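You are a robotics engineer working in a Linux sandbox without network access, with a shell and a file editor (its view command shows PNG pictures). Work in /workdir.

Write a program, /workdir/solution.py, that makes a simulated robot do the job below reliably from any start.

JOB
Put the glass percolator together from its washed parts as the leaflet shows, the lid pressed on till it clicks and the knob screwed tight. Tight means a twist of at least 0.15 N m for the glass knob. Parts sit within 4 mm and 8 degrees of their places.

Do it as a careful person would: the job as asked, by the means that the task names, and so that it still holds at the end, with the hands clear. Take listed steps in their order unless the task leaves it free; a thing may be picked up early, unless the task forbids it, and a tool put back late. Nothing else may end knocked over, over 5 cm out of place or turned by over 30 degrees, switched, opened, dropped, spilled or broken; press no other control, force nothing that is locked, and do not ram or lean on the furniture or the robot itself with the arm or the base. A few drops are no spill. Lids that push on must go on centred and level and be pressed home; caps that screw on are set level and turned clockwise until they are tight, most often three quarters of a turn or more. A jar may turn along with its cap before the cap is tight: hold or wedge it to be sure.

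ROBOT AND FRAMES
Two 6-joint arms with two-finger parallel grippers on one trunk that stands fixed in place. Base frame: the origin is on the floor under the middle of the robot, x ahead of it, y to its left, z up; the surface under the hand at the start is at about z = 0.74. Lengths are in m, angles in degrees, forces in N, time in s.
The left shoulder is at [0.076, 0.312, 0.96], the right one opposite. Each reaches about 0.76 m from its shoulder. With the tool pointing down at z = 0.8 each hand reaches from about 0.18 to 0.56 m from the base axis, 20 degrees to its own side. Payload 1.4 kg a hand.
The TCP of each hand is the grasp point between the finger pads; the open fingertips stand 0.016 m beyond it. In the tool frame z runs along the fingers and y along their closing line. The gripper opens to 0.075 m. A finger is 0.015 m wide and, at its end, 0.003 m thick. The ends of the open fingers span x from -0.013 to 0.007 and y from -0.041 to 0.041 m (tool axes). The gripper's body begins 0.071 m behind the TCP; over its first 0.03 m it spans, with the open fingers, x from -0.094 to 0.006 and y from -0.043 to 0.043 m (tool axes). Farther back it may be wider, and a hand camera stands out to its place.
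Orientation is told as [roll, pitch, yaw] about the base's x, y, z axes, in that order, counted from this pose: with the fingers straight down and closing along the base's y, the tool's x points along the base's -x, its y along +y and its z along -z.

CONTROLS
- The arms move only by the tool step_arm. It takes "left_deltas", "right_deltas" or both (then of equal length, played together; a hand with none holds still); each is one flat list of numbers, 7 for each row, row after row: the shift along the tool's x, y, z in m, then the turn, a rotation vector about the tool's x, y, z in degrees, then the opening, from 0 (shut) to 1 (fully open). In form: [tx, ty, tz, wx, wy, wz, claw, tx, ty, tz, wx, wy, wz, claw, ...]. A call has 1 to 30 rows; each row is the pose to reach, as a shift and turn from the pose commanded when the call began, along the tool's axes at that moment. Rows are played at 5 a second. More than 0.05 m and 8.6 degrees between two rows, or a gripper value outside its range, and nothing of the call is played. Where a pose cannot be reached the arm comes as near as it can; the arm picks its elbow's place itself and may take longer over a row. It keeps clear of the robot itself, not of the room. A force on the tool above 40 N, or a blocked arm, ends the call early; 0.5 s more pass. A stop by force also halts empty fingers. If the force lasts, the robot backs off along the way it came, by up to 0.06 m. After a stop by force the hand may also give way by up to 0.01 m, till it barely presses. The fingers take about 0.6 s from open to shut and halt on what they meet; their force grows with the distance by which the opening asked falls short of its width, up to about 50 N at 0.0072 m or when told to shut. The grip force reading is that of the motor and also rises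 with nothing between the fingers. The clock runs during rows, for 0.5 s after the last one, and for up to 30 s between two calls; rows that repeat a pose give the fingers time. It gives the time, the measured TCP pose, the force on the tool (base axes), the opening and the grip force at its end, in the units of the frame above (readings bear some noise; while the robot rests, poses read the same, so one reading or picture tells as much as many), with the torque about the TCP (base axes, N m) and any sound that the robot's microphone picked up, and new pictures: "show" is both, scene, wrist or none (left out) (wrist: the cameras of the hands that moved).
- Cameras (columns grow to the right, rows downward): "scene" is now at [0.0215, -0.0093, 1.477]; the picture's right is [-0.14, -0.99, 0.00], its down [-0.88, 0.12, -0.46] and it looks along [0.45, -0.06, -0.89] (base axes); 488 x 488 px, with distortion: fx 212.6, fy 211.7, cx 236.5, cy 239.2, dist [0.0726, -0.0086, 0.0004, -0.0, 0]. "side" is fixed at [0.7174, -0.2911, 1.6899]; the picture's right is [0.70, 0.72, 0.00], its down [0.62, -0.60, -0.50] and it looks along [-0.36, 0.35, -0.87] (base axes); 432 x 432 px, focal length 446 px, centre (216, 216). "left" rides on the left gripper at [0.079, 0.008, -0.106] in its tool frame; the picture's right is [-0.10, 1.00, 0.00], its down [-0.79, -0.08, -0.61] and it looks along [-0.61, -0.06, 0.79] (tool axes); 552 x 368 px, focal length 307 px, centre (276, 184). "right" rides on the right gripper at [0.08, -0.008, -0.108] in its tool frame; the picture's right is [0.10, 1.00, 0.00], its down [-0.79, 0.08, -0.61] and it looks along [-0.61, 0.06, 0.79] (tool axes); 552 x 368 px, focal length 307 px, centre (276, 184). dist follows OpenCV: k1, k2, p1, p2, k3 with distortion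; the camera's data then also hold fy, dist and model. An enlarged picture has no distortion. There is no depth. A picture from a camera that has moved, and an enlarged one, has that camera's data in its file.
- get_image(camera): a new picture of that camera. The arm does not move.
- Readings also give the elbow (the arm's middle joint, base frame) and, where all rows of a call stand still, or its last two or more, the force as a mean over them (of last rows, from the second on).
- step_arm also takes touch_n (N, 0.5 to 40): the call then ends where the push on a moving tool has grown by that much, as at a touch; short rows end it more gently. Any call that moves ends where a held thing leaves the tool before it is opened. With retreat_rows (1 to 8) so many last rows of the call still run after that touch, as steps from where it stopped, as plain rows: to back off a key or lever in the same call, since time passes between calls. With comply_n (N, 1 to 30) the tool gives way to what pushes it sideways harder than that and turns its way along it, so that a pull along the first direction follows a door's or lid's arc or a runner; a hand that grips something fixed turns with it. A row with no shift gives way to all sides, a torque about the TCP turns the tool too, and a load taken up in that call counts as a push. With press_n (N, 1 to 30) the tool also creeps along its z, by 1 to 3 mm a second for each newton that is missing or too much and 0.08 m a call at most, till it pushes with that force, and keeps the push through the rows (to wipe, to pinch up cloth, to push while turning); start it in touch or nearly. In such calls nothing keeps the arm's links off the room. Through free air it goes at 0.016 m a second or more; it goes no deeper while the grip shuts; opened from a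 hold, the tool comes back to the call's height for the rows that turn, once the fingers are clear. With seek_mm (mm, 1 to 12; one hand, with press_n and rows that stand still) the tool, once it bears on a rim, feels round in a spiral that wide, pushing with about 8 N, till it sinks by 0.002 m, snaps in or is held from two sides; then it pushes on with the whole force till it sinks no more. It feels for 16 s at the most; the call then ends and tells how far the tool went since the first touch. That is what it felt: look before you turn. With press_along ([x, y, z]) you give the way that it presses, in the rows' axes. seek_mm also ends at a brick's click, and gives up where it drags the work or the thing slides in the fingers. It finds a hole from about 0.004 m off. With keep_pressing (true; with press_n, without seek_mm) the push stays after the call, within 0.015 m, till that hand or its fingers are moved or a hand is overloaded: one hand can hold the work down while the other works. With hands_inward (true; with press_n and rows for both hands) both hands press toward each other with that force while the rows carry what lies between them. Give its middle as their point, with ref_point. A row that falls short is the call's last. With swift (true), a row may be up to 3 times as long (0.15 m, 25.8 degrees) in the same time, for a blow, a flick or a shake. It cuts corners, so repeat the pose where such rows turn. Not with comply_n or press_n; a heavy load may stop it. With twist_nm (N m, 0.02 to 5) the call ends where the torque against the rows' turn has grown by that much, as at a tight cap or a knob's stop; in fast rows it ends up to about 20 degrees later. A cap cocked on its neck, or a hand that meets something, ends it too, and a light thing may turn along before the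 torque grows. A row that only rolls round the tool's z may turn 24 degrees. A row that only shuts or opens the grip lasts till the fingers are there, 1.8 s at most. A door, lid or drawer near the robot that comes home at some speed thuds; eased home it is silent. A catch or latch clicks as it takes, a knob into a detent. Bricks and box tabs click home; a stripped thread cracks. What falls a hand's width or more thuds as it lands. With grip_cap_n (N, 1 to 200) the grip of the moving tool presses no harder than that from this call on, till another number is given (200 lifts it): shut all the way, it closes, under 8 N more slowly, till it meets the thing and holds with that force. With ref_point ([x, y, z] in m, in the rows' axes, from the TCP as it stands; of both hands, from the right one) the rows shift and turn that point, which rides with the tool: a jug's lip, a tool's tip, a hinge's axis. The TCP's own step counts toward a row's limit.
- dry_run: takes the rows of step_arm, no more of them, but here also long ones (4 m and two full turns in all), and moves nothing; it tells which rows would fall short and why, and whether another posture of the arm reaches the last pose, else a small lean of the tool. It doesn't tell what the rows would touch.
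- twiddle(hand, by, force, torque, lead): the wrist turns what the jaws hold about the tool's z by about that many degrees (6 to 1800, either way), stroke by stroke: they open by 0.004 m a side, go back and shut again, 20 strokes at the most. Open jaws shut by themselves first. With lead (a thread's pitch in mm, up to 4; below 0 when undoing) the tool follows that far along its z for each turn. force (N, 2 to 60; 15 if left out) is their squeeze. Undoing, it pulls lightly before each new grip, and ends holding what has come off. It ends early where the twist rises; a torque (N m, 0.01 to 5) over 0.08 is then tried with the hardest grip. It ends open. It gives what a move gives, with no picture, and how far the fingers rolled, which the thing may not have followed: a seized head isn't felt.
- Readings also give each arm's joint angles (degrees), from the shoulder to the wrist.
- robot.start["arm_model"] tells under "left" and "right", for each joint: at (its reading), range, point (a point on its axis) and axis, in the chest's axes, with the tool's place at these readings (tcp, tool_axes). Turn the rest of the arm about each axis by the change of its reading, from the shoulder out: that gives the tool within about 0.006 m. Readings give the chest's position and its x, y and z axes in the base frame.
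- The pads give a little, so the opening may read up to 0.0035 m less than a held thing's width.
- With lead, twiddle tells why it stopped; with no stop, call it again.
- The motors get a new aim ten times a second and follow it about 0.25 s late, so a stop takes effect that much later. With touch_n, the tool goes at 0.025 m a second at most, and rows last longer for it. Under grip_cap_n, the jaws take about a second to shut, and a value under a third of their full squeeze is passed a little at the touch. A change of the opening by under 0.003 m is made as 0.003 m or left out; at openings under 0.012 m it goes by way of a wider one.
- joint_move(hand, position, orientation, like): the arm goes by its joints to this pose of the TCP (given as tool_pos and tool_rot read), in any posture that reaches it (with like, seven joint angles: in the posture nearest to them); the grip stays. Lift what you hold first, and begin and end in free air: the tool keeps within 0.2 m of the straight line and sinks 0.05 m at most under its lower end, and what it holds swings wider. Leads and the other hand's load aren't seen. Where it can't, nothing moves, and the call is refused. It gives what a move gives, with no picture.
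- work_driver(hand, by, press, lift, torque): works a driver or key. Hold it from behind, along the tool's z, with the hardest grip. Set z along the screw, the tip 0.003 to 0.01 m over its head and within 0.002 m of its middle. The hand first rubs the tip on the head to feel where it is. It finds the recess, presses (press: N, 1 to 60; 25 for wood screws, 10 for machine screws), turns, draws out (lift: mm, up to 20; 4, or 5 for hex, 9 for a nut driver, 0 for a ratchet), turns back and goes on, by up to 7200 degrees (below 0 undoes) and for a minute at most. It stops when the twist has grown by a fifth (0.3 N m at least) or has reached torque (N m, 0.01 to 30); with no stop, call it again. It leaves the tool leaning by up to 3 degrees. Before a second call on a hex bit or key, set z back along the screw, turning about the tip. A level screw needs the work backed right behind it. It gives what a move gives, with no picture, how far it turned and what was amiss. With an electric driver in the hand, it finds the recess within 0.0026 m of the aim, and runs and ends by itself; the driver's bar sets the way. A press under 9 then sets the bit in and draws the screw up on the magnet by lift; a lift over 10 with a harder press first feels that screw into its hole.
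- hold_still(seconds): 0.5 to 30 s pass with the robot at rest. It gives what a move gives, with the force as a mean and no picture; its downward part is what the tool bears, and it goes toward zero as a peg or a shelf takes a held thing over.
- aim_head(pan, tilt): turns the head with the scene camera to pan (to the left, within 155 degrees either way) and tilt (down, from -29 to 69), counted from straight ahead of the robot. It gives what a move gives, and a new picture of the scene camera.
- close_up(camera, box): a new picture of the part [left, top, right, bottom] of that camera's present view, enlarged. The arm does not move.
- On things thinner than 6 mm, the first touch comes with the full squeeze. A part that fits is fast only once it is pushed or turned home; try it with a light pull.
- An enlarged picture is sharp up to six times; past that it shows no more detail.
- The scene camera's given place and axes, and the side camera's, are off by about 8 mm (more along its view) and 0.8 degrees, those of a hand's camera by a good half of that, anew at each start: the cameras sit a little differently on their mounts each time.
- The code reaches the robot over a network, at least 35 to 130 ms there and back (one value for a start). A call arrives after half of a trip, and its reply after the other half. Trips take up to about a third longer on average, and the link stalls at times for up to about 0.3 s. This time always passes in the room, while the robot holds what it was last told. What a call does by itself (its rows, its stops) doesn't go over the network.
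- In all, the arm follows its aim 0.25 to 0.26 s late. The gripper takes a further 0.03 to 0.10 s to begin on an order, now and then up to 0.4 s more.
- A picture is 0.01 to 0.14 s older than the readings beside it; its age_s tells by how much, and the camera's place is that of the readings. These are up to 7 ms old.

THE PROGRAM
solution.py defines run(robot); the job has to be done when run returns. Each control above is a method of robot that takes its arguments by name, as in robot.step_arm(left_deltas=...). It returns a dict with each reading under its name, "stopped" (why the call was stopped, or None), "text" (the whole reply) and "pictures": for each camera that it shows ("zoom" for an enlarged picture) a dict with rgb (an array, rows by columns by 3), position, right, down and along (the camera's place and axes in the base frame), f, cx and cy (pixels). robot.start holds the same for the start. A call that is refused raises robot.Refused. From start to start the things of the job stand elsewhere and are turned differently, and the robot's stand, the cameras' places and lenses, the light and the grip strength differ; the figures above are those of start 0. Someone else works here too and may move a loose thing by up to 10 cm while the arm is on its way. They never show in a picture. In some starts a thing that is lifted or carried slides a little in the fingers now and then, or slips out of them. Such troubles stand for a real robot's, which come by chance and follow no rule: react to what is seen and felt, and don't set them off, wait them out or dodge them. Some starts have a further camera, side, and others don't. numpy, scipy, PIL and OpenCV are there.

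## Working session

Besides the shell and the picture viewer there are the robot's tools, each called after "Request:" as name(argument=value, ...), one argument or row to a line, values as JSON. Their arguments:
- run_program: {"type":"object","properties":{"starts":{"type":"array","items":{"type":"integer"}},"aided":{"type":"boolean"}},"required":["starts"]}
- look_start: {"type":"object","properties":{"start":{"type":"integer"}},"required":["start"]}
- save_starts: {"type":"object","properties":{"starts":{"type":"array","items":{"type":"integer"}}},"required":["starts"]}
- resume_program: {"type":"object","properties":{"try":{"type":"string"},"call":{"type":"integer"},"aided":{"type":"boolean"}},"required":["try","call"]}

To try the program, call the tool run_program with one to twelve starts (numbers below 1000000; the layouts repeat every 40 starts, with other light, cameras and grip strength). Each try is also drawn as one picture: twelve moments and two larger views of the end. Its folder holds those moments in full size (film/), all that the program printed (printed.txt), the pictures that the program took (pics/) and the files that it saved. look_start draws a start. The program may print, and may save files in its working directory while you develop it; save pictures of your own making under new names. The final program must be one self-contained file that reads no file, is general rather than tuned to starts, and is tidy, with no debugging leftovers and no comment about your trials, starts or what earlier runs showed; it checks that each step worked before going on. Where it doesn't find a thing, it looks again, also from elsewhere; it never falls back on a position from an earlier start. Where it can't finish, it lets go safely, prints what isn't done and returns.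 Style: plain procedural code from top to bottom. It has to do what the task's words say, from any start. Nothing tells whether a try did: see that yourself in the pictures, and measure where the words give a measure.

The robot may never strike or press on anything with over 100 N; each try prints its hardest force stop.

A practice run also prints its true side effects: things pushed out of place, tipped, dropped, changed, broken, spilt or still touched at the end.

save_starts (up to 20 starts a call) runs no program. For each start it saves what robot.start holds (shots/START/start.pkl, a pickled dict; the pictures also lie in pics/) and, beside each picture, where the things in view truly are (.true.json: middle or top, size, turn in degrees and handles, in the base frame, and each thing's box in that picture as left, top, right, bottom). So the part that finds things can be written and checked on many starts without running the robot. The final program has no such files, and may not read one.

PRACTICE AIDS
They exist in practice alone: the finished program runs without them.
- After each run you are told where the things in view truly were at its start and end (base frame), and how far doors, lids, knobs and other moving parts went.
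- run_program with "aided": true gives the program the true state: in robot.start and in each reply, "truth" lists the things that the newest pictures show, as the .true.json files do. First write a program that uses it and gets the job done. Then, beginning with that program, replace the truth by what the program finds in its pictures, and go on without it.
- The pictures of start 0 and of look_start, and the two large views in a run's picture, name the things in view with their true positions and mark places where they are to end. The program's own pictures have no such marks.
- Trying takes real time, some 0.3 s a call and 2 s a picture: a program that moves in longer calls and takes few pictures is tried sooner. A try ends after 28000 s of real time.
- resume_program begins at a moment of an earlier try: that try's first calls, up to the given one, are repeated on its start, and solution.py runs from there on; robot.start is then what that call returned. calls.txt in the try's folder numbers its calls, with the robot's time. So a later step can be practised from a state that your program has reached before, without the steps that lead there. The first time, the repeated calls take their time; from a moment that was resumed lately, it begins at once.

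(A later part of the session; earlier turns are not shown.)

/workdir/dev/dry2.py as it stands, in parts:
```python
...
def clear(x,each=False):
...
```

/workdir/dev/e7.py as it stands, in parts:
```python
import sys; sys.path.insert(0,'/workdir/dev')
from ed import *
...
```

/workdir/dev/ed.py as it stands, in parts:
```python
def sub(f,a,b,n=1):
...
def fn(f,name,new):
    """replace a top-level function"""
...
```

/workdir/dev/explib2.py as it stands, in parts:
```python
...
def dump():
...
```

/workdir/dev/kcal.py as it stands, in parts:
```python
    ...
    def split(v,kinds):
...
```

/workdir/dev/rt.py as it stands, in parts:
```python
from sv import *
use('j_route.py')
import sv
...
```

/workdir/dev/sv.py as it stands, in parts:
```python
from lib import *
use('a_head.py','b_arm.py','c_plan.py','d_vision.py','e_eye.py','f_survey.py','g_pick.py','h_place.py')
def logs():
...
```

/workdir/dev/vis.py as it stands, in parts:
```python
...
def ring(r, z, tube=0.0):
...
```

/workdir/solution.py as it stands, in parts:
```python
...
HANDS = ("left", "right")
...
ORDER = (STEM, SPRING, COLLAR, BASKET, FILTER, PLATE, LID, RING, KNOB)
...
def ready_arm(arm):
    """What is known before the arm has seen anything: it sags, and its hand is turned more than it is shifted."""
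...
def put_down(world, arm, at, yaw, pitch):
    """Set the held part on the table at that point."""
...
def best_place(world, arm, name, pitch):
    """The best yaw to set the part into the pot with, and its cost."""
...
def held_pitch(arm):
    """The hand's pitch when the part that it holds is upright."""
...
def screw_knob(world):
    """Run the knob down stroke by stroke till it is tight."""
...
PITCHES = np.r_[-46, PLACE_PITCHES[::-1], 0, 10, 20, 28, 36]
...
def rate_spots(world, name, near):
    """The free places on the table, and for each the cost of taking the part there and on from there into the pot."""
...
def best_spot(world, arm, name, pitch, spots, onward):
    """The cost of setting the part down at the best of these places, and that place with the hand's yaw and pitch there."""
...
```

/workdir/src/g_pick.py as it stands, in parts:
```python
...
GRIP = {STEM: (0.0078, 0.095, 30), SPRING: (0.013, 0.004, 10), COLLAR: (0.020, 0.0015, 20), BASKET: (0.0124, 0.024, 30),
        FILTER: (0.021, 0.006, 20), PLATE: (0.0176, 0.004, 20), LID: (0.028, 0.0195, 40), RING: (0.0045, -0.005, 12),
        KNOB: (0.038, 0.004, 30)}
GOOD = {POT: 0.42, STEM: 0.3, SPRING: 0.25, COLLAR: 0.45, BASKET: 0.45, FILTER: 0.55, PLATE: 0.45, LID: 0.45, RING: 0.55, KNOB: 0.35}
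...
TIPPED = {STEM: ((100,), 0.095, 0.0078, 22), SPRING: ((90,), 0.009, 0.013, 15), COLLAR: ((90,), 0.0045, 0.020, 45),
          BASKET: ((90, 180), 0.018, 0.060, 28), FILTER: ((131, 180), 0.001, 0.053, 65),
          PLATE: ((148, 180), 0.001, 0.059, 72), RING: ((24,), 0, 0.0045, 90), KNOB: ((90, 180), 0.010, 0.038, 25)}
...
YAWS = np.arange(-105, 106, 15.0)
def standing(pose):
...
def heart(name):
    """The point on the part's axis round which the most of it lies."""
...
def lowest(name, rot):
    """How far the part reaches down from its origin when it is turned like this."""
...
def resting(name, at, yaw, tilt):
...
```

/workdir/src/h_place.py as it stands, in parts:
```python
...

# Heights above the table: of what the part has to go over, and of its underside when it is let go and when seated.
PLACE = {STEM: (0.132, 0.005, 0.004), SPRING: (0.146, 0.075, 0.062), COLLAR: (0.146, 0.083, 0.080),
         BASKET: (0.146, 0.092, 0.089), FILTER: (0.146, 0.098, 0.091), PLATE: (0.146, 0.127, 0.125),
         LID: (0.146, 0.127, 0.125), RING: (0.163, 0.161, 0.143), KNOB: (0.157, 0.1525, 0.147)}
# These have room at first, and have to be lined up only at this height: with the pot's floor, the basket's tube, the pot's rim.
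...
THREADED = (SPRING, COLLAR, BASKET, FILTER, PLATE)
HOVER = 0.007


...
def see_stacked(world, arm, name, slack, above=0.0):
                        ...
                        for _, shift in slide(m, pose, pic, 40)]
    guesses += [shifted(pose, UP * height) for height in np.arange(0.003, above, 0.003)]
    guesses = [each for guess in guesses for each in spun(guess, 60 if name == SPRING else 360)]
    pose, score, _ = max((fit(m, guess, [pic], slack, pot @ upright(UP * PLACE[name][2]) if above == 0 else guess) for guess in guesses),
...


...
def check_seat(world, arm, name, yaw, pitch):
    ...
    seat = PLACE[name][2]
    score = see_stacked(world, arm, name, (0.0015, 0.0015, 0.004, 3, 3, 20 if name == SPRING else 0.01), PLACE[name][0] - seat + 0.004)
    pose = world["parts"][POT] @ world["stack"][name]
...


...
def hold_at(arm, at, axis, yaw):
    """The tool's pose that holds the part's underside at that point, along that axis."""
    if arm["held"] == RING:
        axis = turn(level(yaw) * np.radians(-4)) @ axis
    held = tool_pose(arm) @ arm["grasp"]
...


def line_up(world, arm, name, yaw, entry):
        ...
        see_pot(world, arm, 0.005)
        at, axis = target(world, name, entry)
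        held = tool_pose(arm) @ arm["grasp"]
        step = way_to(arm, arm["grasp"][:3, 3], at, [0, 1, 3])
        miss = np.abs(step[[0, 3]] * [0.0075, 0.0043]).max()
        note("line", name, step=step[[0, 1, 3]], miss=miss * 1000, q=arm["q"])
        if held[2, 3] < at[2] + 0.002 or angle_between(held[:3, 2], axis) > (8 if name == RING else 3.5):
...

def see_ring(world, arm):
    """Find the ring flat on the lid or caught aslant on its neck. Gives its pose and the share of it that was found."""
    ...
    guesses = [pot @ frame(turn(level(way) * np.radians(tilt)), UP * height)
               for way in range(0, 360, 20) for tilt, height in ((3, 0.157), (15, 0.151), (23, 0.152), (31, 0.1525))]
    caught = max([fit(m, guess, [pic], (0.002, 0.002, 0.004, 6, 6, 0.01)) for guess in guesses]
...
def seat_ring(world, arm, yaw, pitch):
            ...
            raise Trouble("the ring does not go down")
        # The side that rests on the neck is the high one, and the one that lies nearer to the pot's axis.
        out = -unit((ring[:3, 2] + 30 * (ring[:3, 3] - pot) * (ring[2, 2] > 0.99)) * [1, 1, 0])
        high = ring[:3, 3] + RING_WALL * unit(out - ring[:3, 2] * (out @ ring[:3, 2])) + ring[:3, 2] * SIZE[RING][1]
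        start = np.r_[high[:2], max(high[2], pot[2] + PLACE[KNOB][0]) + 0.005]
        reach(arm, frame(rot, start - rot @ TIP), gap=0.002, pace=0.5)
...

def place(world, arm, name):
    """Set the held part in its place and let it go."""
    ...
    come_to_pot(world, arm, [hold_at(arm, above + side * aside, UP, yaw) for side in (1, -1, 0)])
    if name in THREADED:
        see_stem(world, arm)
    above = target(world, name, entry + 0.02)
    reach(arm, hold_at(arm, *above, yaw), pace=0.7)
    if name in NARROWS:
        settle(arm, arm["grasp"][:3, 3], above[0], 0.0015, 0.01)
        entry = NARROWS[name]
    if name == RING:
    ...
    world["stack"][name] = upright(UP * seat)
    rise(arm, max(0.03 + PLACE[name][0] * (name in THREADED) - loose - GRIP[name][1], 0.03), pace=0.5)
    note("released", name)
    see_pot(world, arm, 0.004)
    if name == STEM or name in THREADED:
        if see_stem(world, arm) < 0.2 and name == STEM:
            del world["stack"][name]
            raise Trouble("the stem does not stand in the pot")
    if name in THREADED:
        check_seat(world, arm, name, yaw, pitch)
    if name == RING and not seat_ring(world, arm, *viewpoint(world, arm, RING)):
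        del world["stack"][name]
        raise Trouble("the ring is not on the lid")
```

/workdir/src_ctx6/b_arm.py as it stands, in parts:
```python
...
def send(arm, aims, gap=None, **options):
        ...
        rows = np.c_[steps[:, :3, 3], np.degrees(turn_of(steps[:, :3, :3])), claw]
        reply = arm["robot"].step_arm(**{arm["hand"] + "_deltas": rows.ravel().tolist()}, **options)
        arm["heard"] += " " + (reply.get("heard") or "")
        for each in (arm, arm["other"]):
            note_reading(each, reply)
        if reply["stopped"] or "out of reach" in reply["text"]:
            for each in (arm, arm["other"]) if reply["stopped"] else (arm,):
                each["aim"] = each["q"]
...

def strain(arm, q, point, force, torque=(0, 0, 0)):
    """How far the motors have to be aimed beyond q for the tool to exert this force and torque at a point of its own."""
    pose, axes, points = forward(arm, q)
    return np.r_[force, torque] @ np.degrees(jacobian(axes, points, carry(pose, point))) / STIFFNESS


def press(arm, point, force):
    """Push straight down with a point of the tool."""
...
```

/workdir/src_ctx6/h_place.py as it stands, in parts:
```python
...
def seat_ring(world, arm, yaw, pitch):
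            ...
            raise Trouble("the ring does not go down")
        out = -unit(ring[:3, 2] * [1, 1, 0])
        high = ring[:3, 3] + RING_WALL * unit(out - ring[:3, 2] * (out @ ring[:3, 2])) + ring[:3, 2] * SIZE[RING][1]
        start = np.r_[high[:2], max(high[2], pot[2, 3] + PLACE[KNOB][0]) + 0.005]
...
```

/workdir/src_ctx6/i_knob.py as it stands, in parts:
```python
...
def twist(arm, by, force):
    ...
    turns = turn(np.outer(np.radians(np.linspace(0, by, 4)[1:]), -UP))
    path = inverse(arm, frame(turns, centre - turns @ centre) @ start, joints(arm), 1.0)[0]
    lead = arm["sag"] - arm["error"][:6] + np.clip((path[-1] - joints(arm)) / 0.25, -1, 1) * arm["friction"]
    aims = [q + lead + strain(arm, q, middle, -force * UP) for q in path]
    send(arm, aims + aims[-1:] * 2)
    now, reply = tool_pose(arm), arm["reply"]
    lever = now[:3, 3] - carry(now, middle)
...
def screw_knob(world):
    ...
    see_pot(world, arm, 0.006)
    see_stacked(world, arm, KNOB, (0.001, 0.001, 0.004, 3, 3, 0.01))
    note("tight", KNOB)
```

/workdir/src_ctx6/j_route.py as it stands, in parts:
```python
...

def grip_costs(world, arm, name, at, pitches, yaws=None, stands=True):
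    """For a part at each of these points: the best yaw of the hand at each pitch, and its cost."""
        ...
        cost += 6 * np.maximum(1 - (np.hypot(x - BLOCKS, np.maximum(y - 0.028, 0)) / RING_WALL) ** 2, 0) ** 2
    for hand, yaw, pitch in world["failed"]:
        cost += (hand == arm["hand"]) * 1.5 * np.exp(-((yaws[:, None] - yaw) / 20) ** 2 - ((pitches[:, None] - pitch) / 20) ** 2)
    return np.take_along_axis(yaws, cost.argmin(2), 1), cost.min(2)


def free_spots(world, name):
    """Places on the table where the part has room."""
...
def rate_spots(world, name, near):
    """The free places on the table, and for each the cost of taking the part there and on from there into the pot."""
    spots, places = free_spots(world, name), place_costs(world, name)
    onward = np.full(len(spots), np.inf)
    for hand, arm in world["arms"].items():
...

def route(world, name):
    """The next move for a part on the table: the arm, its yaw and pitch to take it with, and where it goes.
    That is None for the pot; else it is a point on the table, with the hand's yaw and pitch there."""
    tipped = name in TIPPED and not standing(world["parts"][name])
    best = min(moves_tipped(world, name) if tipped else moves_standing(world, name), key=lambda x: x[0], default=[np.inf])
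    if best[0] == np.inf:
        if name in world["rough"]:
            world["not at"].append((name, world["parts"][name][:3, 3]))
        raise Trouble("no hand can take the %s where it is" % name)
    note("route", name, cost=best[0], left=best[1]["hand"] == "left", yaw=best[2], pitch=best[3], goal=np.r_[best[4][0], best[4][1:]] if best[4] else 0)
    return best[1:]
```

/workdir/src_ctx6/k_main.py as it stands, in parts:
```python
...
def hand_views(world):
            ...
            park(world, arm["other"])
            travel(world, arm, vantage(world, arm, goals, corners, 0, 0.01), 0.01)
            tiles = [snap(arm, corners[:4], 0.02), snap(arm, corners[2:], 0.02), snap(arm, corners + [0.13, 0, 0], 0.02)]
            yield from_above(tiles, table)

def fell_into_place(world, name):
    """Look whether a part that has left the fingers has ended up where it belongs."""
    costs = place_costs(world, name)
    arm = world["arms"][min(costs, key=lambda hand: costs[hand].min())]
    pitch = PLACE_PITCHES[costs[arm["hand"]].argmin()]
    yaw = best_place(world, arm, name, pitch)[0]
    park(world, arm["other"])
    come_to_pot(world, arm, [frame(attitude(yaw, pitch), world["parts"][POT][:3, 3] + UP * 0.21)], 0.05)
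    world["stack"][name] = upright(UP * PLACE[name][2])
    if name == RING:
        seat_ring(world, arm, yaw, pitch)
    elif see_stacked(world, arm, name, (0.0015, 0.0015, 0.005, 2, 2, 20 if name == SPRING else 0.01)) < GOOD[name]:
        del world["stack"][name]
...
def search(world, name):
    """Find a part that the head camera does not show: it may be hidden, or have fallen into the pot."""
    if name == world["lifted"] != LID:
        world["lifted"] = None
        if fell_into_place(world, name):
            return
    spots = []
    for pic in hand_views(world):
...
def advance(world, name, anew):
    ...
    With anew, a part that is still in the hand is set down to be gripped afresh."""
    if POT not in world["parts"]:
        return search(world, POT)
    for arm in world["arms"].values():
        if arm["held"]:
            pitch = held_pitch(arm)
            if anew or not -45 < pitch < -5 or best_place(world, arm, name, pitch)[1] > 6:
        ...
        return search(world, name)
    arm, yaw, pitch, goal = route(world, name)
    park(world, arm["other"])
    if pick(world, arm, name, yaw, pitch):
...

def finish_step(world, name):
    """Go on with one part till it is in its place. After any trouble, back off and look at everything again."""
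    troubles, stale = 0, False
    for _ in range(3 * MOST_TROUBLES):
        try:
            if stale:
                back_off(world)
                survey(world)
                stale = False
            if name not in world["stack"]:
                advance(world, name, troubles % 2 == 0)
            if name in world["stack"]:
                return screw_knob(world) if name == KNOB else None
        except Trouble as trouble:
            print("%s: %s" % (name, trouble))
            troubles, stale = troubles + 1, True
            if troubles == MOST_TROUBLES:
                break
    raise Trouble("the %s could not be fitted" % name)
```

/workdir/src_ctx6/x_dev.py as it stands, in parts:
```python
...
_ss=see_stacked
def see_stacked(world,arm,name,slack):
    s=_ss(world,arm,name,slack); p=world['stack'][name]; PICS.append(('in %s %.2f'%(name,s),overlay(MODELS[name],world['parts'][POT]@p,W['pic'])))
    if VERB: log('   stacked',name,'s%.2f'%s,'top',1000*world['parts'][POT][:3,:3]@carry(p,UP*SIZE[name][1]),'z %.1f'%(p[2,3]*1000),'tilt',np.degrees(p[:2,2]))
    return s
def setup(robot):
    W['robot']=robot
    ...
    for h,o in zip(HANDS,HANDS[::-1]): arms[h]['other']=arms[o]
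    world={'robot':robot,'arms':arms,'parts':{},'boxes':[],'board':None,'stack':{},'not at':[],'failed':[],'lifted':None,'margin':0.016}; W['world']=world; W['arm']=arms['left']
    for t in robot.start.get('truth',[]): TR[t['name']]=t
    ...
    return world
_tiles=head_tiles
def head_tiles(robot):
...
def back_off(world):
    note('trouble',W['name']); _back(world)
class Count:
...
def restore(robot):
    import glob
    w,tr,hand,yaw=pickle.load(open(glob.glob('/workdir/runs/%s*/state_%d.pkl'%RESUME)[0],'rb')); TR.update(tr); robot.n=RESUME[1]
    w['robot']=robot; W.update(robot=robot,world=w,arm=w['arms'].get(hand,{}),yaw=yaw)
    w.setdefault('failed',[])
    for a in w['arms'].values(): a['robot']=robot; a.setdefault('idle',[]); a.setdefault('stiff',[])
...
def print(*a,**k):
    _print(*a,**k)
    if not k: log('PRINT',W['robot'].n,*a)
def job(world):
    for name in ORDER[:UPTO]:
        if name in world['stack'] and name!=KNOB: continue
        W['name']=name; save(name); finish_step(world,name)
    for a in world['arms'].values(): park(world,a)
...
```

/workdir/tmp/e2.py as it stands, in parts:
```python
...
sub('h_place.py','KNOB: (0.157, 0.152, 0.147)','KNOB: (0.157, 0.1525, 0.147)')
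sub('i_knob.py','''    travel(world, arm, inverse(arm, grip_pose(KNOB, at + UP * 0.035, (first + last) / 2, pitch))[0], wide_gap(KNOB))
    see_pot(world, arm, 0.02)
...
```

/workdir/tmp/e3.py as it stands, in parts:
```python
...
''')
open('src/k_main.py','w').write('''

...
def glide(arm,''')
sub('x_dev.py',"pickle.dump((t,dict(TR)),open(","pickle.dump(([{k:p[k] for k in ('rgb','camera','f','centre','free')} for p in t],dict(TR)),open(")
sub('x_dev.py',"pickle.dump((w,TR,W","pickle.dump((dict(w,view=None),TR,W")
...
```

```bash
cd /workdir; cat > dev/e8.py <<'E'
import sys; sys.path.insert(0,'/workdir/dev')
from ed import *
sub('h_place.py','''max(0.03 + PLACE[name][0] * (name in THREADED) - loose - GRIP[name][1], 0.03)''','''0.03 + max(STEM_TOP - loose - GRIP[name][1], 0)''')
sub('h_place.py','''PLACE = {STEM: (0.132, 0.005, 0.004), SPRING: (0.146, 0.075, 0.062), COLLAR: (0.146, 0.083, 0.080),
         BASKET: (0.146, 0.092, 0.089), FILTER: (0.146, 0.098, 0.091), PLATE: (0.146, 0.127, 0.125),
         LID: (0.146, 0.127, 0.125), RING: (0.163, 0.161, 0.143), KNOB: (0.157, 0.1525, 0.147)}''',
'''PLACE = {STEM: (0.132, 0.005, 0.004), SPRING: (STEM_TOP, 0.075, 0.062), COLLAR: (STEM_TOP, 0.083, 0.080),
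         BASKET: (STEM_TOP, 0.092, 0.089), FILTER: (STEM_TOP, 0.098, 0.091), PLATE: (STEM_TOP, 0.127, 0.125),
         LID: (STEM_TOP, 0.127, 0.125), RING: (0.163, 0.161, 0.143), KNOB: (NECK_TOP, 0.1525, 0.147)}''')
sub('h_place.py','''# Heights above the table: of what''','''STEM_TOP, NECK_TOP = 0.146, 0.157
# Heights above the table: of what''')
sub('h_place.py','PLACE[KNOB][0]','NECK_TOP',0)
sub('h_place.py','''PLACE[name][0] - seat + 0.004)''','''STEM_TOP - seat + 0.004)''')
sub('h_place.py','''((3, 0.157), (15, 0.151)''','''((15, 0.151)''')
sub('h_place.py','''        # The side that rests on the neck is the high one, and the one that lies nearer to the pot's axis.
        out = -unit((ring[:3, 2] + 30 * (ring[:3, 3] - pot) * (ring[2, 2] > 0.99)) * [1, 1, 0])
''','''        out = -unit(ring[:3, 2] * [1, 1, 0])
''')
sub('h_place.py','np.arange(0.003, above, 0.003)','np.arange(0.004, above, 0.004)')
sub('h_place.py','spun(guess, 60 if','spun(guess, 90 if')
sub('h_place.py','''    if name == STEM or name in THREADED:
        if see_stem(world, arm) < 0.2 and name == STEM:
            del world["stack"][name]
            raise Trouble("the stem does not stand in the pot")
    if name in THREADED:
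        check_seat(world, arm, name, yaw, pitch)
    if name == RING and not seat_ring(world, arm, *viewpoint(world, arm, RING)):
        del world["stack"][name]
        raise Trouble("the ring is not on the lid")
''','''    if name in THREADED:
        see_stem(world, arm)
        check_seat(world, arm, name, yaw, pitch)
    elif name != LID and not in_place(world, arm, name):
        del world["stack"][name]
        raise Trouble("the %s is not in its place" % name)
''')
sub('h_place.py','''def place(world, arm, name):''','''def in_place(world, arm, name):
    """See with the hand, which is above the pot, whether the part is where it belongs."""
    if name == STEM:
        return see_stem(world, arm) > 0.25
    if name == KNOB:
        return see_knob(world, arm) is not None
    return (seat_ring if name == RING else check_seat)(world, arm, name, *viewpoint(world, arm, name))


def place(world, arm, name):''')
sub('h_place.py','''    return (seat_ring if name == RING else check_seat)(world, arm, name, *viewpoint(world, arm, name))
''','''    yaw, pitch = viewpoint(world, arm, name)
    return seat_ring(world, arm, yaw, pitch) if name == RING else check_seat(world, arm, name, yaw, pitch)
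''')
sub('h_place.py','''def see_ring(world, arm):''','''def see_knob(world, arm):
    """How far the knob stands above its seat, or None where it does not stand level on the lid."""
    score = see_stacked(world, arm, KNOB, (0.001, 0.001, 0.004, 4, 4, 0.01), 0.01)
    knob, world["stack"][KNOB] = world["stack"][KNOB], upright(UP * PLACE[KNOB][2])
    return knob[2, 3] - PLACE[KNOB][2] if score > GOOD[KNOB] and angle_between(knob[:3, 2], UP) < 8 else None


def see_ring(world, arm):''')
sub('h_place.py','''    if arm["held"] == RING:
        axis = turn''','''    if arm["held"] == RING:
        axis = turn''')
sub('h_place.py','''        at, axis = target(world, name, entry)
''','''        at, axis = target(world, name, entry)
        if name == RING:
            # Squeezed at its wall and seen at a slant, the ring looks nearer than it is.
            at = at - RING_BIAS * level(yaw)
''')
sub('h_place.py','HOVER = 0.007\n','HOVER, RING_BIAS = 0.007, 0.001\n')

sub('b_arm.py','''def press(arm, point, force):''','''def shove(arm, poses, point, force):
    """Move through these poses while pushing straight down with a point of the tool."""
    path = inverse(arm, poses, joints(arm), 1.0)[0]
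    lead = arm["sag"] - arm["error"][:6] + np.clip((path[-1] - joints(arm)) / 0.25, -1, 1) * arm["friction"]
    aims = [q + lead + strain(arm, q, point, -force * UP) for q in path]
    send(arm, aims + aims[-1:] * 2)


def press(arm, point, force):''')
sub('b_arm.py','''def strain(arm, q, point, force, torque=(0, 0, 0)):
    """How far the motors have to be aimed beyond q for the tool to exert this force and torque at a point of its own."""
    pose, axes, points = forward(arm, q)
    return np.r_[force, torque] @ np.degrees(jacobian(axes, points, carry(pose, point))) / STIFFNESS''','''def strain(arm, q, point, force):
    """How far the motors have to be aimed beyond q for the tool to exert this force at a point of its own."""
    pose, axes, points = forward(arm, q)
    return force @ np.degrees(jacobian(axes, points, carry(pose, point))[:3]) / STIFFNESS''')
sub('i_knob.py','''    path = inverse(arm, frame(turns, centre - turns @ centre) @ start, joints(arm), 1.0)[0]
    lead = arm["sag"] - arm["error"][:6] + np.clip((path[-1] - joints(arm)) / 0.25, -1, 1) * arm["friction"]
    aims = [q + lead + strain(arm, q, middle, -force * UP) for q in path]
    send(arm, aims + aims[-1:] * 2)
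''','''    shove(arm, frame(turns, centre - turns @ centre) @ start, middle, force)
''')
sub('i_knob.py','''    see_stacked(world, arm, KNOB, (0.001, 0.001, 0.004, 3, 3, 0.01))
    note("tight", KNOB)''','''    above = see_knob(world, arm)
    note("tight", KNOB)
    if above is not None and above > 0.002:
        stiff.clear()
        raise Trouble("the knob is stiff before it is down")''')

sub('j_route.py','''def route(world, name):
    """The next move for a part on the table: the arm, its yaw and pitch to take it with, and where it goes.
    That is None for the pot; else it is a point on the table, with the hand's yaw and pitch there."""
    tipped = name in TIPPED and not standing(world["parts"][name])
    best = min(moves_tipped(world, name) if tipped else moves_standing(world, name), key=lambda x: x[0], default=[np.inf])
    if best[0] == np.inf:
        if name in world["rough"]:
            world["not at"].append((name, world["parts"][name][:3, 3]))
        raise Trouble("no hand can take the %s where it is" % name)
''','''def summit(name, pose):
    """The point on top of the part, above its heart."""
    return np.r_[carry(pose, heart(name))[:2], pose[2, 3] - lowest(name, -pose[:3, :3])]


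def drag_plan(world, name):
    """The best way to slide the part toward the middle of the table: the arm, the tool's turn, the point of the
    shut fingertips that bears on the part, and the shift."""
    top, plans = summit(name, world["parts"][name]), []
    shifts = np.vstack([length * level(np.arange(0, 360, 15)) for length in (0.04, 0.06, 0.085)])
    room = room_on_table(world, name, (top * [1, 1, 0] + UP * TABLE + np.linspace(0, shifts, 8)).reshape(-1, 3)).reshape(8, -1)
    gain = np.hypot(*(top - [0.4, 0, 0])[:2]) - np.hypot(*(top + shifts - [0.4, 0, 0]).T[:2])
    worth = 80 * gain - crowding(room[2:].min(0) - min(SIZE[name][0], room[0, 0]))
    shifts, worth = shifts[np.argsort(-worth)[:6]], np.sort(worth)[::-1][:6]
    corners = np.vstack(both_fingers(FINGER_BODIES[0][4:], 0)) / 1000
    for arm in world["arms"].values():
        bearing = heading(top - arm["base"])
        for lean in (-35, -20, 0, 30, 40, 46, 52, 58):
            rots = turn(level(bearing - 90) * np.radians(lean)) @ attitude(bearing + YAWS, 0)
            weights = np.exp(-rots[:, 2] @ corners.T / 0.001)
            tips = weights @ corners / weights.sum(1, keepdims=True)
            goals = frame(rots, top - (rots @ tips[..., None])[..., 0])
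            cost = postures(world, arm, shifted(goals, np.vstack([0 * UP, shifts])[:, None]), 0.04 * UP, 0.0, (name,))[1]
            rails = carry(goals, np.array(RAILS) / 1000)[..., 2].min(1) - TABLE
            cost = cost[0] + cost[1:] + crowding(rails) - worth[:, None] + retry_cost(world, arm, bearing + YAWS, -lean)
            k, j = np.unravel_index(cost.argmin(), cost.shape)
            plans.append((cost[k, j], arm, rots[j], tips[j], shifts[k], (arm["hand"], bearing + YAWS[j], -lean)))
    best = min(plans, key=lambda x: x[0])
    if best[0] == np.inf or worth[0] < 0:
        if name in world["rough"]:
            world["not at"].append((name, world["parts"][name][:3, 3]))
        raise Trouble("no hand can take the %s where it is" % name)
    world["failed"].append(best[5])
    note("route", name, drag=best[0], left=best[1]["hand"] == "left", how=np.array(best[5][1:]), shift=best[4])
    return best[1:5]


def drag(world, name):
    """Slide a part that no hand can take to where one can, with the shut fingertips pressed lightly on its top."""
    arm, rot, tip, shift = drag_plan(world, name)
    pose = world["parts"][name]
    park(world, arm["other"])
    above = frame(rot, summit(name, pose) + 0.04 * UP - rot @ tip)
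    travel(world, arm, vantage(world, arm, [above], carry(pose, MODELS[name]["at"][::9]), unsure(arm, pose[:3, 3]) / 2, 0.002), 0.002)
    pose = sight(world, arm, name)
    for height in (0.02, 0.008):
        reach(arm, frame(rot, summit(name, pose) + height * UP - rot @ tip), pace=0.5)
        pose = sight_again(arm, name, pose)
    settle(arm, tip, summit(name, pose) + 0.005 * UP, 0.002, 0.004)
    reach(arm, frame(rot, summit(name, pose) - 0.003 * UP - rot @ tip), pace=0.3, free=False)
    press(arm, tip, 4)
    note("touch", name)
    start = tool_pose(arm)
    shove(arm, shifted(start, np.linspace(0 * UP, shift, 16)[1:]), tip, 5)
    note("dragged", name)
    press(arm, tip, 0)
    world["parts"][name] = shifted(pose, (carry(tool_pose(arm), tip) - carry(start, tip)) * [1, 1, 0])
    world["rough"].add(name)
    rise(arm, 0.04, pace=0.5)


def route(world, name):
    """The next move for a part on the table: the arm, its yaw and pitch to take it with, and where it goes.
    That is None for the pot; else it is a point on the table, with the hand's yaw and pitch there.
    Gives None where no hand can take the part."""
    tipped = name in TIPPED and not standing(world["parts"][name])
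    best = min(moves_tipped(world, name) if tipped else moves_standing(world, name), key=lambda x: x[0], default=[np.inf])
    if best[0] == np.inf:
        return None
''')
sub('j_route.py','''    for hand, yaw, pitch in world["failed"]:
        cost += (hand == arm["hand"]) * 1.5 * np.exp(-((yaws[:, None] - yaw) / 20) ** 2 - ((pitches[:, None] - pitch) / 20) ** 2)
''','''    cost += retry_cost(world, arm, yaws[:, None], pitches[:, None])
''')
sub('j_route.py','''def grip_costs(''','''def retry_cost(world, arm, yaws, pitches):
    """The cost of coming at a part in a way that has failed before."""
    return sum(1.5 * np.exp(-((yaws - yaw) / 20) ** 2 - ((pitches - pitch) / 20) ** 2)
               for hand, yaw, pitch in world["failed"] if hand == arm["hand"])


def grip_costs(''')
fn('j_route.py','free_spots','''
def room_on_table(world, name, spots):
    """How far each of these points on the table is from everything but the part itself."""
    stand = posts(world, (name,))
    room = (np.linalg.norm(spots[:, None, :2] - stand[:, :2], axis=2) - stand[:, 2]).min(1)
    if world["board"] is not None:
        room = np.minimum(room, box_distance(carry(np.linalg.inv(world["board"]), spots), *BOARD))
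    for pose, low, high in world["boxes"]:
        room = np.minimum(room, box_distance(carry(np.linalg.inv(pose), spots), low, high) - 0.03)
    return room
''')
sub('j_route.py','''    spots, places = free_spots(world, name), place_costs(world, name)
''','''    spots = world["spots"][room_on_table(world, name, world["spots"]) > SIZE[name][0] + 0.03]
    places = place_costs(world, name)
''')

fn('k_main.py','fell_into_place','''
def fell_into_place(world, name):
    """Look whether a part that has left the fingers above the pot has ended up where it belongs."""
    costs = place_costs(world, name)
    arm = world["arms"][min(costs, key=lambda hand: costs[hand].min())]
    park(world, arm["other"])
    come_to_pot(world, arm, [frame(attitude(*viewpoint(world, arm, name)), world["parts"][POT][:3, 3] + UP * 0.21)], 0.05)
    world["stack"][name] = upright(UP * PLACE[name][2])
    if not in_place(world, arm, name):
        del world["stack"][name]
    return name in world["stack"]
''')
sub('k_main.py','''    if name == world["lifted"] != LID:
        world["lifted"] = None
        if fell_into_place(world, name):
            return
''','''    if name == world["over pot"] != LID and fell_into_place(world, name):
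        return
''')
sub('k_main.py','''            travel(world, arm, vantage(world, arm, goals, corners, 0, 0.01), 0.01)
''','''            gap = None if arm["held"] else 0.01
            travel(world, arm, vantage(world, arm, goals, corners, 0, gap or arm["opening"]), gap)
''')
sub('k_main.py','''    if POT not in world["parts"]:
        return search(world, POT)
    for arm''','''    for arm''')
sub('k_main.py','''    arm, yaw, pitch, goal = route(world, name)
''','''    move = route(world, name)
    if move is None:
        return drag(world, name)
    arm, yaw, pitch, goal = move
''')
sub('k_main.py','''            if name not in world["stack"]:
                advance(world, name, troubles % 2 == 0)
''','''            if POT not in world["parts"]:
                search(world, POT)
            if name not in world["stack"]:
                advance(world, name, troubles % 2 == 0)
''')
sub('x_dev.py',"'lifted':None","'over pot':None")
sub('x_dev.py',"w.setdefault('failed',[])","w.setdefault('failed',[]); w.setdefault('over pot',None)")
sub('x_dev.py',"def see_stacked(world,arm,name,slack):\n    s=_ss(world,arm,name,slack)","def see_stacked(world,arm,name,*a):\n    s=_ss(world,arm,name,*a)")
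E
python3 dev/e8.py; sed -n 1,40p dev/o7.py; cat dev/sv.py | head -30; cat dev/rt.py
```

```text
from sv import *
def load_tiles(f):
    d=pickle.load(open(f,'rb')); return [t if "camera" in t else prepare(t) for t in d[0]],d[1]
def survey_of(f,upto=0):
    tiles,TR=load_tiles(f); w={'arms':{},'stack':{n:upright(UP*PLACE[n][2]) for n in ORDER[:upto]},'not at':[],'margin':0.016}; map_table(w,from_above(tiles)); return w,TR
if __name__=='__main__':
  os.system('rm -f /workdir/tmp/w*.pkl')
  for s in list(logs())[:6]+[('030_start12/again7',2),('034_start3/again2',6),('034_start12/again8',7),('034_start22/again5',7),('034_start0/tiles',0)]:
    t=time.time()
    w,TR=world_of(s) if isinstance(s,int) else survey_of('/workdir/runs/%s.pkl'%s[0],s[1])
    print(s,'%.1fs'%(time.time()-t),'missing',[n for n in loose_parts(w) if n not in w['parts']],'rough',w['rough'],'boxes',len(w['boxes']),{n.split()[1]:(1000*(p-tpose(TR,n))[:2,3]).round().astype(int).tolist() for n,p in w['parts'].items()},flush=True)
  print(__import__('resource').getrusage(0).ru_maxrss//1024)
from lib import *
use('a_head.py','b_arm.py','c_plan.py','d_vision.py','e_eye.py','f_survey.py','g_pick.py','h_place.py')
def logs():
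    out={}
    for f in sorted(glob.glob('/workdir/runs/01[23]_*/log.pkl')): out[int(f.split('start')[1].split('/')[0])]=f
    for f in sorted(glob.glob('/workdir/runs/*/tiles.pkl')): out[int(f.split('start')[1].split('/')[0])]=f
    return out
def get(s):
    f=logs()[s]; d=pickle.load(open(f,'rb'))
    tiles=d[0] if 'tiles' in f else [r['pic'] for r in d[0] if r['tag']=='head tile']
    return tiles,d[1]
def tpose(TR,n):
    t=TR[n]; c=np.array(t['centre']); c[2]=t['foot_top_z'][0]
    if n==POT: c-=0.0118*level(t['yaw'])
    return frame(turn(UP*np.radians(t['yaw'])),c)
def world_of(s):
    c='/workdir/tmp/w%d.pkl'%s
    if os.path.exists(c): return pickle.load(open(c,'rb'))
    tiles,TR=get(s); tiles=[t if "camera" in t else prepare(t) for t in tiles]; w={'arms':{},'stack':{},'not at':[],'margin':0.016,'pot top':0.15}; map_table(w,from_above(tiles)); pickle.dump((w,TR),open(c,'wb')); return w,TR
from sv import *
use('j_route.py')
import sv
def note(*a,**k): global LAST; LAST=k
class R: pass
def make(s):
    r=R(); r.start=pickle.load(open('/workdir/shots/%d/start.pkl'%s,'rb')); T={}
    for f in glob.glob('/workdir/shots/%d/pics/*.true.json'%s):
        for t in json.load(open(f))['things']: T[t['name']]=t
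    arms={h:new_arm(r,h) for h in HANDS}
    for h,o in zip(HANDS,HANDS[::-1]): arms[h]['other']=arms[o]; ready_arm(arms[h])
    if s in logs(): w=world_of(s)[0]
    else: w={'stack':{},'boxes':[],'spots':np.array([[x, y, TABLE] for x in np.arange(0.3, 0.55, 0.03) for y in np.arange(-0.48, 0.5, 0.03)])}
    w['arms']=arms; w['margin']=0.016; w['parts']={n:tpose(T,n) for n in SIZE}; w['board']=tpose(T,'draining board')
    if T[SPRING]['tilt']>45: w['parts'][SPRING]=lying(SPRING,np.r_[T[SPRING]['centre'][:2],TABLE],{22:35,26:135}[s])
    return w
if __name__=='__main__':
  if len(sys.argv)==1: print({n:[round(release_height(n,p),3) for p in PLACE_PITCHES] for n in ORDER[:6]})
  for s in (list(map(int,sys.argv[1:])) or range(28)):
    w=make(s); out=[]; t=time.time()
    for n in ORDER:
        o=n.split()[1][:3]+':'
        for k in range(4):
            try: arm,yaw,pitch,goal=route(w,n)
            except Trouble as e: o+='FAIL'; break
            o+='%s%d(%.0f)'%(arm['hand'][0],pitch,LAST['cost'])
            if goal is None: break
            o+='>'
            w['parts'][n]=upright(goal[0]) if w['parts'][n][2,2]>0.9 or goal[2]!=pitch else lying(n,goal[0],goal[1])
        del w['parts'][n]; w['stack'][n]=np.eye(4); out.append(o)
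    print('%2d'%s,'%.0fs'%(time.time()-t),' '.join(out),flush=True)
```

```bash
cd /workdir; python3 - <<'E'
s=open('dev/rt.py').read()
s=s.replace("w['margin']=0.016;","w['margin']=0.016; w['failed']=[]; w['rough']=set(); w['not at']=[];")
s=s.replace("lying(SPRING,np.r_[T[SPRING]['centre'][:2],TABLE],{22:35,26:135}[s])","resting(SPRING,np.r_[T[SPRING]['centre'][:2],TABLE],{22:35,26:135}[s],90)")
s=s.replace("""            try: arm,yaw,pitch,goal=route(w,n)
""","""            try:
                mv=route(w,n)
                if mv is None:
                    arm,rot,tip,sh=drag_plan(w,n); o+='DRAG%s %s>'%({k:np.round(v*1.0,3) for k,v in LAST.items()},tip*1000); w['parts'][n]=shifted(w['parts'][n],sh); continue
                arm,yaw,pitch,goal=mv
""").replace("lying(n,goal[0],goal[1])","resting(n,goal[0],goal[1],90)")
open('dev/rt.py','w').write(s)
E
rm -f tmp/w*.pkl; cd dev; python3 -c "
from sv import *; print(sorted(logs()))"; python3 rt.py 20 23 2 10
```

```text
[0, 1, 3, 4, 5, 7, 8, 9, 10, 11, 12, 14, 15, 18, 20, 22, 23, 26]
20 4s ste:r-34(1) spr:l-28(1) col:DRAG{'drag': np.float64(-2.325), 'left': np.float64(1.0), 'how': array([ 69.33, -52.  ]), 'shift': array([-0.09,  0.  ,  0.  ])} [-0.13  2.21 14.89]>l-40(2) bas:r-22(0) fil:r-22(0) pla:l-28(0) lid:r-22(0) rin:l-28(0) kno:r-22(0)
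23 9s ste:r-34(2) spr:l-22(2)>r-28(0) col:r-22(0) bas:r-22(0) fil:DRAG{'drag': np.float64(0.374), 'left': np.float64(0.0), 'how': array([-39.66, -58.  ]), 'shift': array([-0.08, -0.02,  0.  ])} [ 4.4  -1.79 15.37]>r-40(2) pla:r-22(0) lid:r-22(0) rin:l-22(1)>r-22(0) kno:r-22(0)
 2 5s ste:l-34(1) spr:l-28(1) col:l-22(0) bas:r-22(0) fil:r-22(0) pla:r-46(5)>r-22(0) lid:r-22(0) rin:l-22(1) kno:r-22(0)
10 9s ste:l-28(2) spr:l-28(1) col:l-22(0) bas:l-22(0) fil:l-46(5)>l-22(0) pla:l-22(0) lid:l-22(0) rin:l10(4)>l-22(0) kno:l-46(5)>l-22(0)
```

```bash
cd /workdir; grep -h "^mount" runs/0[23]*/log.txt | awk '{print $2}' | sort -n | tr '\n' ' '; cat dev/build.sh; cat >> src/k_main.py <<'E'


def clear_hands(world):
    """Set down what is still held, and fold both arms away."""
    for _ in range(3):
        try:
            back_off(world)
            for arm in world["arms"].values():
                if arm["held"]:
                    set_aside(world, arm)
            for arm in world["arms"].values():
                park(world, arm)
            return
        except Trouble as trouble:
            print("while clearing the hands: %s" % trouble)


def new_world(robot):
    """All that is known of the work. parts holds the poses of the pot and the loose parts, and stack those of the
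    fitted parts in the pot's frame; rough names the parts whose place is only guessed."""
    arms = {hand: new_arm(robot, hand) for hand in HANDS}
    for hand, other in zip(HANDS, HANDS[::-1]):
        arms[hand]["other"] = arms[other]
    for arm in arms.values():
        ready_arm(arm)
    return {"robot": robot, "arms": arms, "parts": {}, "stack": {}, "rough": set(), "boxes": [], "board": None,
            "spots": np.zeros((0, 3)), "not at": [], "failed": [], "over pot": None, "margin": 0.016, "stale": True}


def run(robot):
    world, to_do = new_world(robot), list(ORDER)
    try:
        for arm in world["arms"].values():
            find_mount(arm)
        while to_do:
            finish_step(world, to_do[0])
            print("fitted: the %s" % to_do.pop(0))
    except Trouble as trouble:
        print("giving up: %s" % trouble)
    clear_hands(world)
    print("not done: " + ", ".join(to_do) if to_do else "The percolator is put together.")
E
cat > dev/e9.py <<'E'
import sys; sys.path.insert(0,'/workdir/dev')
from ed import *
fn('k_main.py','advance','''
def set_aside(world, arm):
    """Set the held part down on the table, where it will be easy to take again."""
    name, pitch = arm["held"], np.clip(held_pitch(arm), PITCHES[0], PITCHES[-1])
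    put_down(world, arm, *best_spot(world, arm, name, pitch, *rate_spots(world, name, tool_pose(arm)[:3, 3]))[1])


def advance(world, name, anew):
    """Make the next move with this part: into the pot, or first to a better place on the table.
    With anew, a part that is still in the hand is set down to be gripped afresh."""
    for arm in world["arms"].values():
        if arm["held"]:
            awkward = not -45 < held_pitch(arm) < -5 or best_place(world, arm, name, held_pitch(arm))[1] > 6
            return set_aside(world, arm) if anew or awkward else place(world, arm, name)
    if name not in world["parts"]:
        return search(world, name)
    move = route(world, name)
    if move is None:
        return drag(world, name)
    arm, yaw, pitch, goal = move
    park(world, arm["other"])
    if pick(world, arm, name, yaw, pitch):
        return put_down(world, arm, *goal) if goal else place(world, arm, name)
''')
fn('k_main.py','finish_step','''
def finish_step(world, name):
    """Go on with one part till it is in its place. After any trouble, back off and look at everything again."""
    troubles = 0
    for _ in range(3 * MOST_TROUBLES):
        try:
            if world["stale"]:
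                back_off(world)
                survey(world)
                world["stale"] = False
            if POT not in world["parts"]:
                search(world, POT)
            if name not in world["stack"]:
                advance(world, name, troubles % 2 == 0)
            if name in world["stack"]:
                return screw_knob(world) if name == KNOB else None
        except Trouble as trouble:
            print("%s: %s" % (name, trouble))
            troubles, world["stale"] = troubles + 1, True
            if troubles == MOST_TROUBLES:
                break
    raise Trouble("the %s could not be fitted" % name)
''')
sub('b_arm.py','''        reply = arm["robot"].step_arm(**{arm["hand"] + "_deltas": rows.ravel().tolist()}, **options)
''','''        try:
            reply = arm["robot"].step_arm(**{arm["hand"] + "_deltas": rows.ravel().tolist()}, **options)
        except arm["robot"].Refused as refusal:
            arm["aim"], arm["blocked"] = arm["q"], True
            raise Trouble("a move of the %s arm was refused: %s" % (arm["hand"], refusal)) from refusal
''')
s=open('/workdir/src/x_dev.py').read()
a=s.index('def setup(robot):'); b=s.index('_tiles=head_tiles')
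s=s[:a]+'''_nw=new_world
def new_world(robot):
    if RESUME: return restore(robot)
    W['robot']=robot; world=_nw(robot); W['world']=world; W['arm']=world['arms']['left']
    for t in robot.start.get('truth',[]): TR[t['name']]=t
    return world
_fm=find_mount
def find_mount(arm):
    if not RESUME: log('mount',round(_fm(arm),2))
'''+s[b:]
a=s.index('def job(world):')
s=s[:a]+'''_fs=finish_step
def finish_step(world,name):
    if name in world['stack'] and name!=KNOB: return
    if ORDER.index(name)>=UPTO: raise Trouble('upto')
    W['name']=name; save(name); _fs(world,name)
_run=run
def run(robot):
    try:
        _run(Count(robot)); truth(); print('END %.0fs'%(time.time()-T0),[(n.split()[1],round(1000*(TR[n]['foot_top_z'][0]-TABLE)),TR[n]['tilt']) for n in ORDER if n in TR])
    finally:
        for a in W['world']['arms'].values(): log(a['hand'],'err',a['error'],'kick',a['kick'].ravel())
        pickle.dump(list(PICS),open('pics.pkl','wb')); log('peak MB',__import__('resource').getrusage(0).ru_maxrss//1024)
UPTO=9; VERB=True; RESUME=None
'''
s=s.replace("    _print(*a,**k)\n","    if not str(a[0]).startswith('fitted'): _print(*a,**k)\n")
s=s.replace("    note('trouble',W['name']); _back(world)","    if world['parts'] and world['stale']: note('trouble',W['name'])\n    _back(world)")
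s=s.replace("w.setdefault('over pot',None)","w.setdefault('over pot',None); w.setdefault('stale',False)")
s=s.replace("glob.glob('/workdir/runs/%s*/state_%d.pkl'%RESUME)[0]","sorted(glob.glob('/workdir/runs/%s*/state_%d.pkl'%RESUME))[0]")
open('/workdir/src/x_dev.py','w').write(s)
E
python3 dev/e9.py; echo "RESUME=('035_start22',395); UPTO=8; RING_BIAS=0" > src/y_t.py; dev/b.sh x_dev.py y_t.py; python3 -m pyflakes solution.py 2>&1 | grep -v redefinition | head
```

```text
0.8 0.83 0.85 0.85 0.85 0.85 0.85 0.85 0.86 0.86 0.86 0.86 0.86 0.86 0.86 0.86 0.87 0.87 0.87 0.87 0.87 0.87 0.87 0.87 0.87 0.87 0.88 0.88 0.88 0.88 0.88 0.89 0.89 0.89 0.89 0.89 0.89 0.89 0.9 0.9 0.9 0.9 0.9 0.9 0.9 0.9 0.9 0.9 0.9 0.9 0.9 0.91 0.92 0.92 0.92 0.94 #!/bin/bash
# build.sh part1 part2 ... : concatenates src files into solution.py
cd /workdir/src; cat "$@" > /workdir/solution.py; python3 -c "import ast;ast.parse(open('/workdir/solution.py').read())"
python3.13: No module named pyflakes
```

Request:
resume_program(
  try="035_start22",
  call=395,
  aided=true,
)

```text
start 22: the program ran to its end; ended at 689 s after 90 calls; force stops 0; side effects: none; picture: runs/036_start22/film.png
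truly, at the start (base frame, m): percolator pot middle [0.432, 0.006, 0.806], turned 114.0 degrees; pump stem middle [0.292, 0.005, 0.811], turned -104.0 degrees; basket spring middle [0.573, 0.22, 0.746], turned -52.0 degrees; brass collar middle [0.422, 0.186, 0.744], turned 36.0 degrees; coffee basket middle [0.485, -0.148, 0.758], turned 164.0 degrees; mesh filter middle [0.52, -0.29, 0.75], turned 19.0 degrees; spreader plate middle [0.536, 0.195, 0.748], turned -87.0 degrees; sealing ring middle [0.192, 0.095, 0.762], turned -92.0 degrees; pot lid middle [0.218, -0.368, 0.756], turned 172.0 degrees; glass knob middle [0.364, -0.414, 0.754], turned 144.0 degrees; draining board middle [0.194, 0.145, 0.75], turned -92.0 degrees
truly, at the end (base frame, m): percolator pot middle [0.432, 0.005, 0.806], turned 114.0 degrees; pump stem middle [0.437, -0.007, 0.815], turned -116.0 degrees; basket spring middle [0.436, -0.007, 0.811], turned -134.0 degrees; brass collar middle [0.437, -0.008, 0.824], turned 2.0 degrees; coffee basket middle [0.436, -0.008, 0.847], turned -175.0 degrees; mesh filter middle [0.436, -0.008, 0.841], turned 39.0 degrees; spreader plate middle [0.436, -0.007, 0.872], turned -113.0 degrees; sealing ring middle [0.438, -0.007, 0.885], turned 175.0 degrees; pot lid middle [0.438, -0.007, 0.881], turned -82.0 degrees; glass knob middle [0.364, -0.414, 0.754], turned 144.0 degrees; draining board middle [0.199, 0.148, 0.75], turned -90.0 degrees
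giving up: upto
not done: glass knob
END 512s [('stem', 4, 0), ('spring', 62, 180), ('collar', 80, 0), ('basket', 89, 0), ('filter', 91, 0), ('plate', 125, 0), ('lid', 125, 0), ('ring', 143, 0), ('knob', 0, 0)]
```

```bash
cd /workdir; cat > dev/lg.sh <<'E'
#!/bin/bash
grep -v "stacked\| line \|   look\|^survey\|STATE\|hand view\|twist\| err \|fitted" /workdir/runs/$1/log.txt | cut -c1-${2:-170}
E
chmod +x dev/lg.sh; dev/lg.sh 036_start22; echo "" > src/y_t.py;  dev/b.sh x_dev.py y_t.py; cat runs/036_start22/calls.txt | sed -n '396,420p' | cut -c1-150
```

```text
  395 route ring cost=4.82 left=0.0 yaw=131.27 pitch=-40.0 goal=0.0
  MOVED 421 draining board [0.194, 0.145, 0.75] [0.199, 0.148, 0.75] -92.0 -90.0 0
  421 picked ring grasp=[ 2.03 16.53 12.09] open=5.1 pitch=-37.7 roll=1.43 true-pot [-203.8   102.78] z 64 tilt 3 | bel [-204.17  104.37   63.8 ] F [-1.  0.  0.]
  454 entered ring ok=1.0 true-pot [1.2  0.78] z 158 tilt 5 | bel [ -0.38   0.11 160.17] F [-0. -1.  1.]
  455 lowered ring  true-pot [1.2  0.78] z 158 tilt 5 | bel [ -0.38   0.11 160.17] F [-0. -1.  1.]
  458 released ring  true-pot [ 1.2  -0.22] z 143 tilt 23 F [ 1.  0. -1.]
  463 ring ring flat=0.09 caught=0.77 height=151.4 tilt_=[ 6.43 21.06] true-pot [ 1.2  -0.22] z 143 tilt 23 F [-0. -0.  0.]
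  472 ring ring flat=0.1 caught=0.79 height=151.31 tilt_=[-6.11 15.73] true-pot [ 0.2  -0.22] z 143 tilt 17 F [2. 2. 1.]
  482 ring ring flat=0.74 caught=0.74 height=143.28 tilt_=[-0.35 -0.51] true-pot [ 1.2  -1.22] z 143 tilt 0 F [-1. -2. -1.]
PRINT 482 giving up: upto
PRINT 484 not done: glass knob
PRINT 485 END 512s [('stem', 4, 0), ('spring', 62, 180), ('collar', 80, 0), ('basket', 89, 0), ('filter', 91, 0), ('plate', 125, 0), ('lid', 125, 0), ('ring', 143, 0), ('
peak MB 183
396 575.2 s step_arm
397 579.2 s step_arm
398 579.3 s close_up
399 582.0 s step_arm
400 582.1 s close_up
401 584.0 s step_arm
402 585.2 s step_arm
403 586.5 s step_arm
404 587.6 s step_arm
405 588.8 s step_arm
406 590.0 s step_arm
407 591.1 s step_arm
408 591.2 s close_up
409 591.4 s close_up
410 592.8 s step_arm
411 593.9 s step_arm
412 595.1 s step_arm
413 596.3 s step_arm
414 597.4 s step_arm
415 598.6 s step_arm
416 599.8 s step_arm
417 601.5 s step_arm
418 603.7 s step_arm
419 603.8 s close_up
420 604.0 s close_up
```

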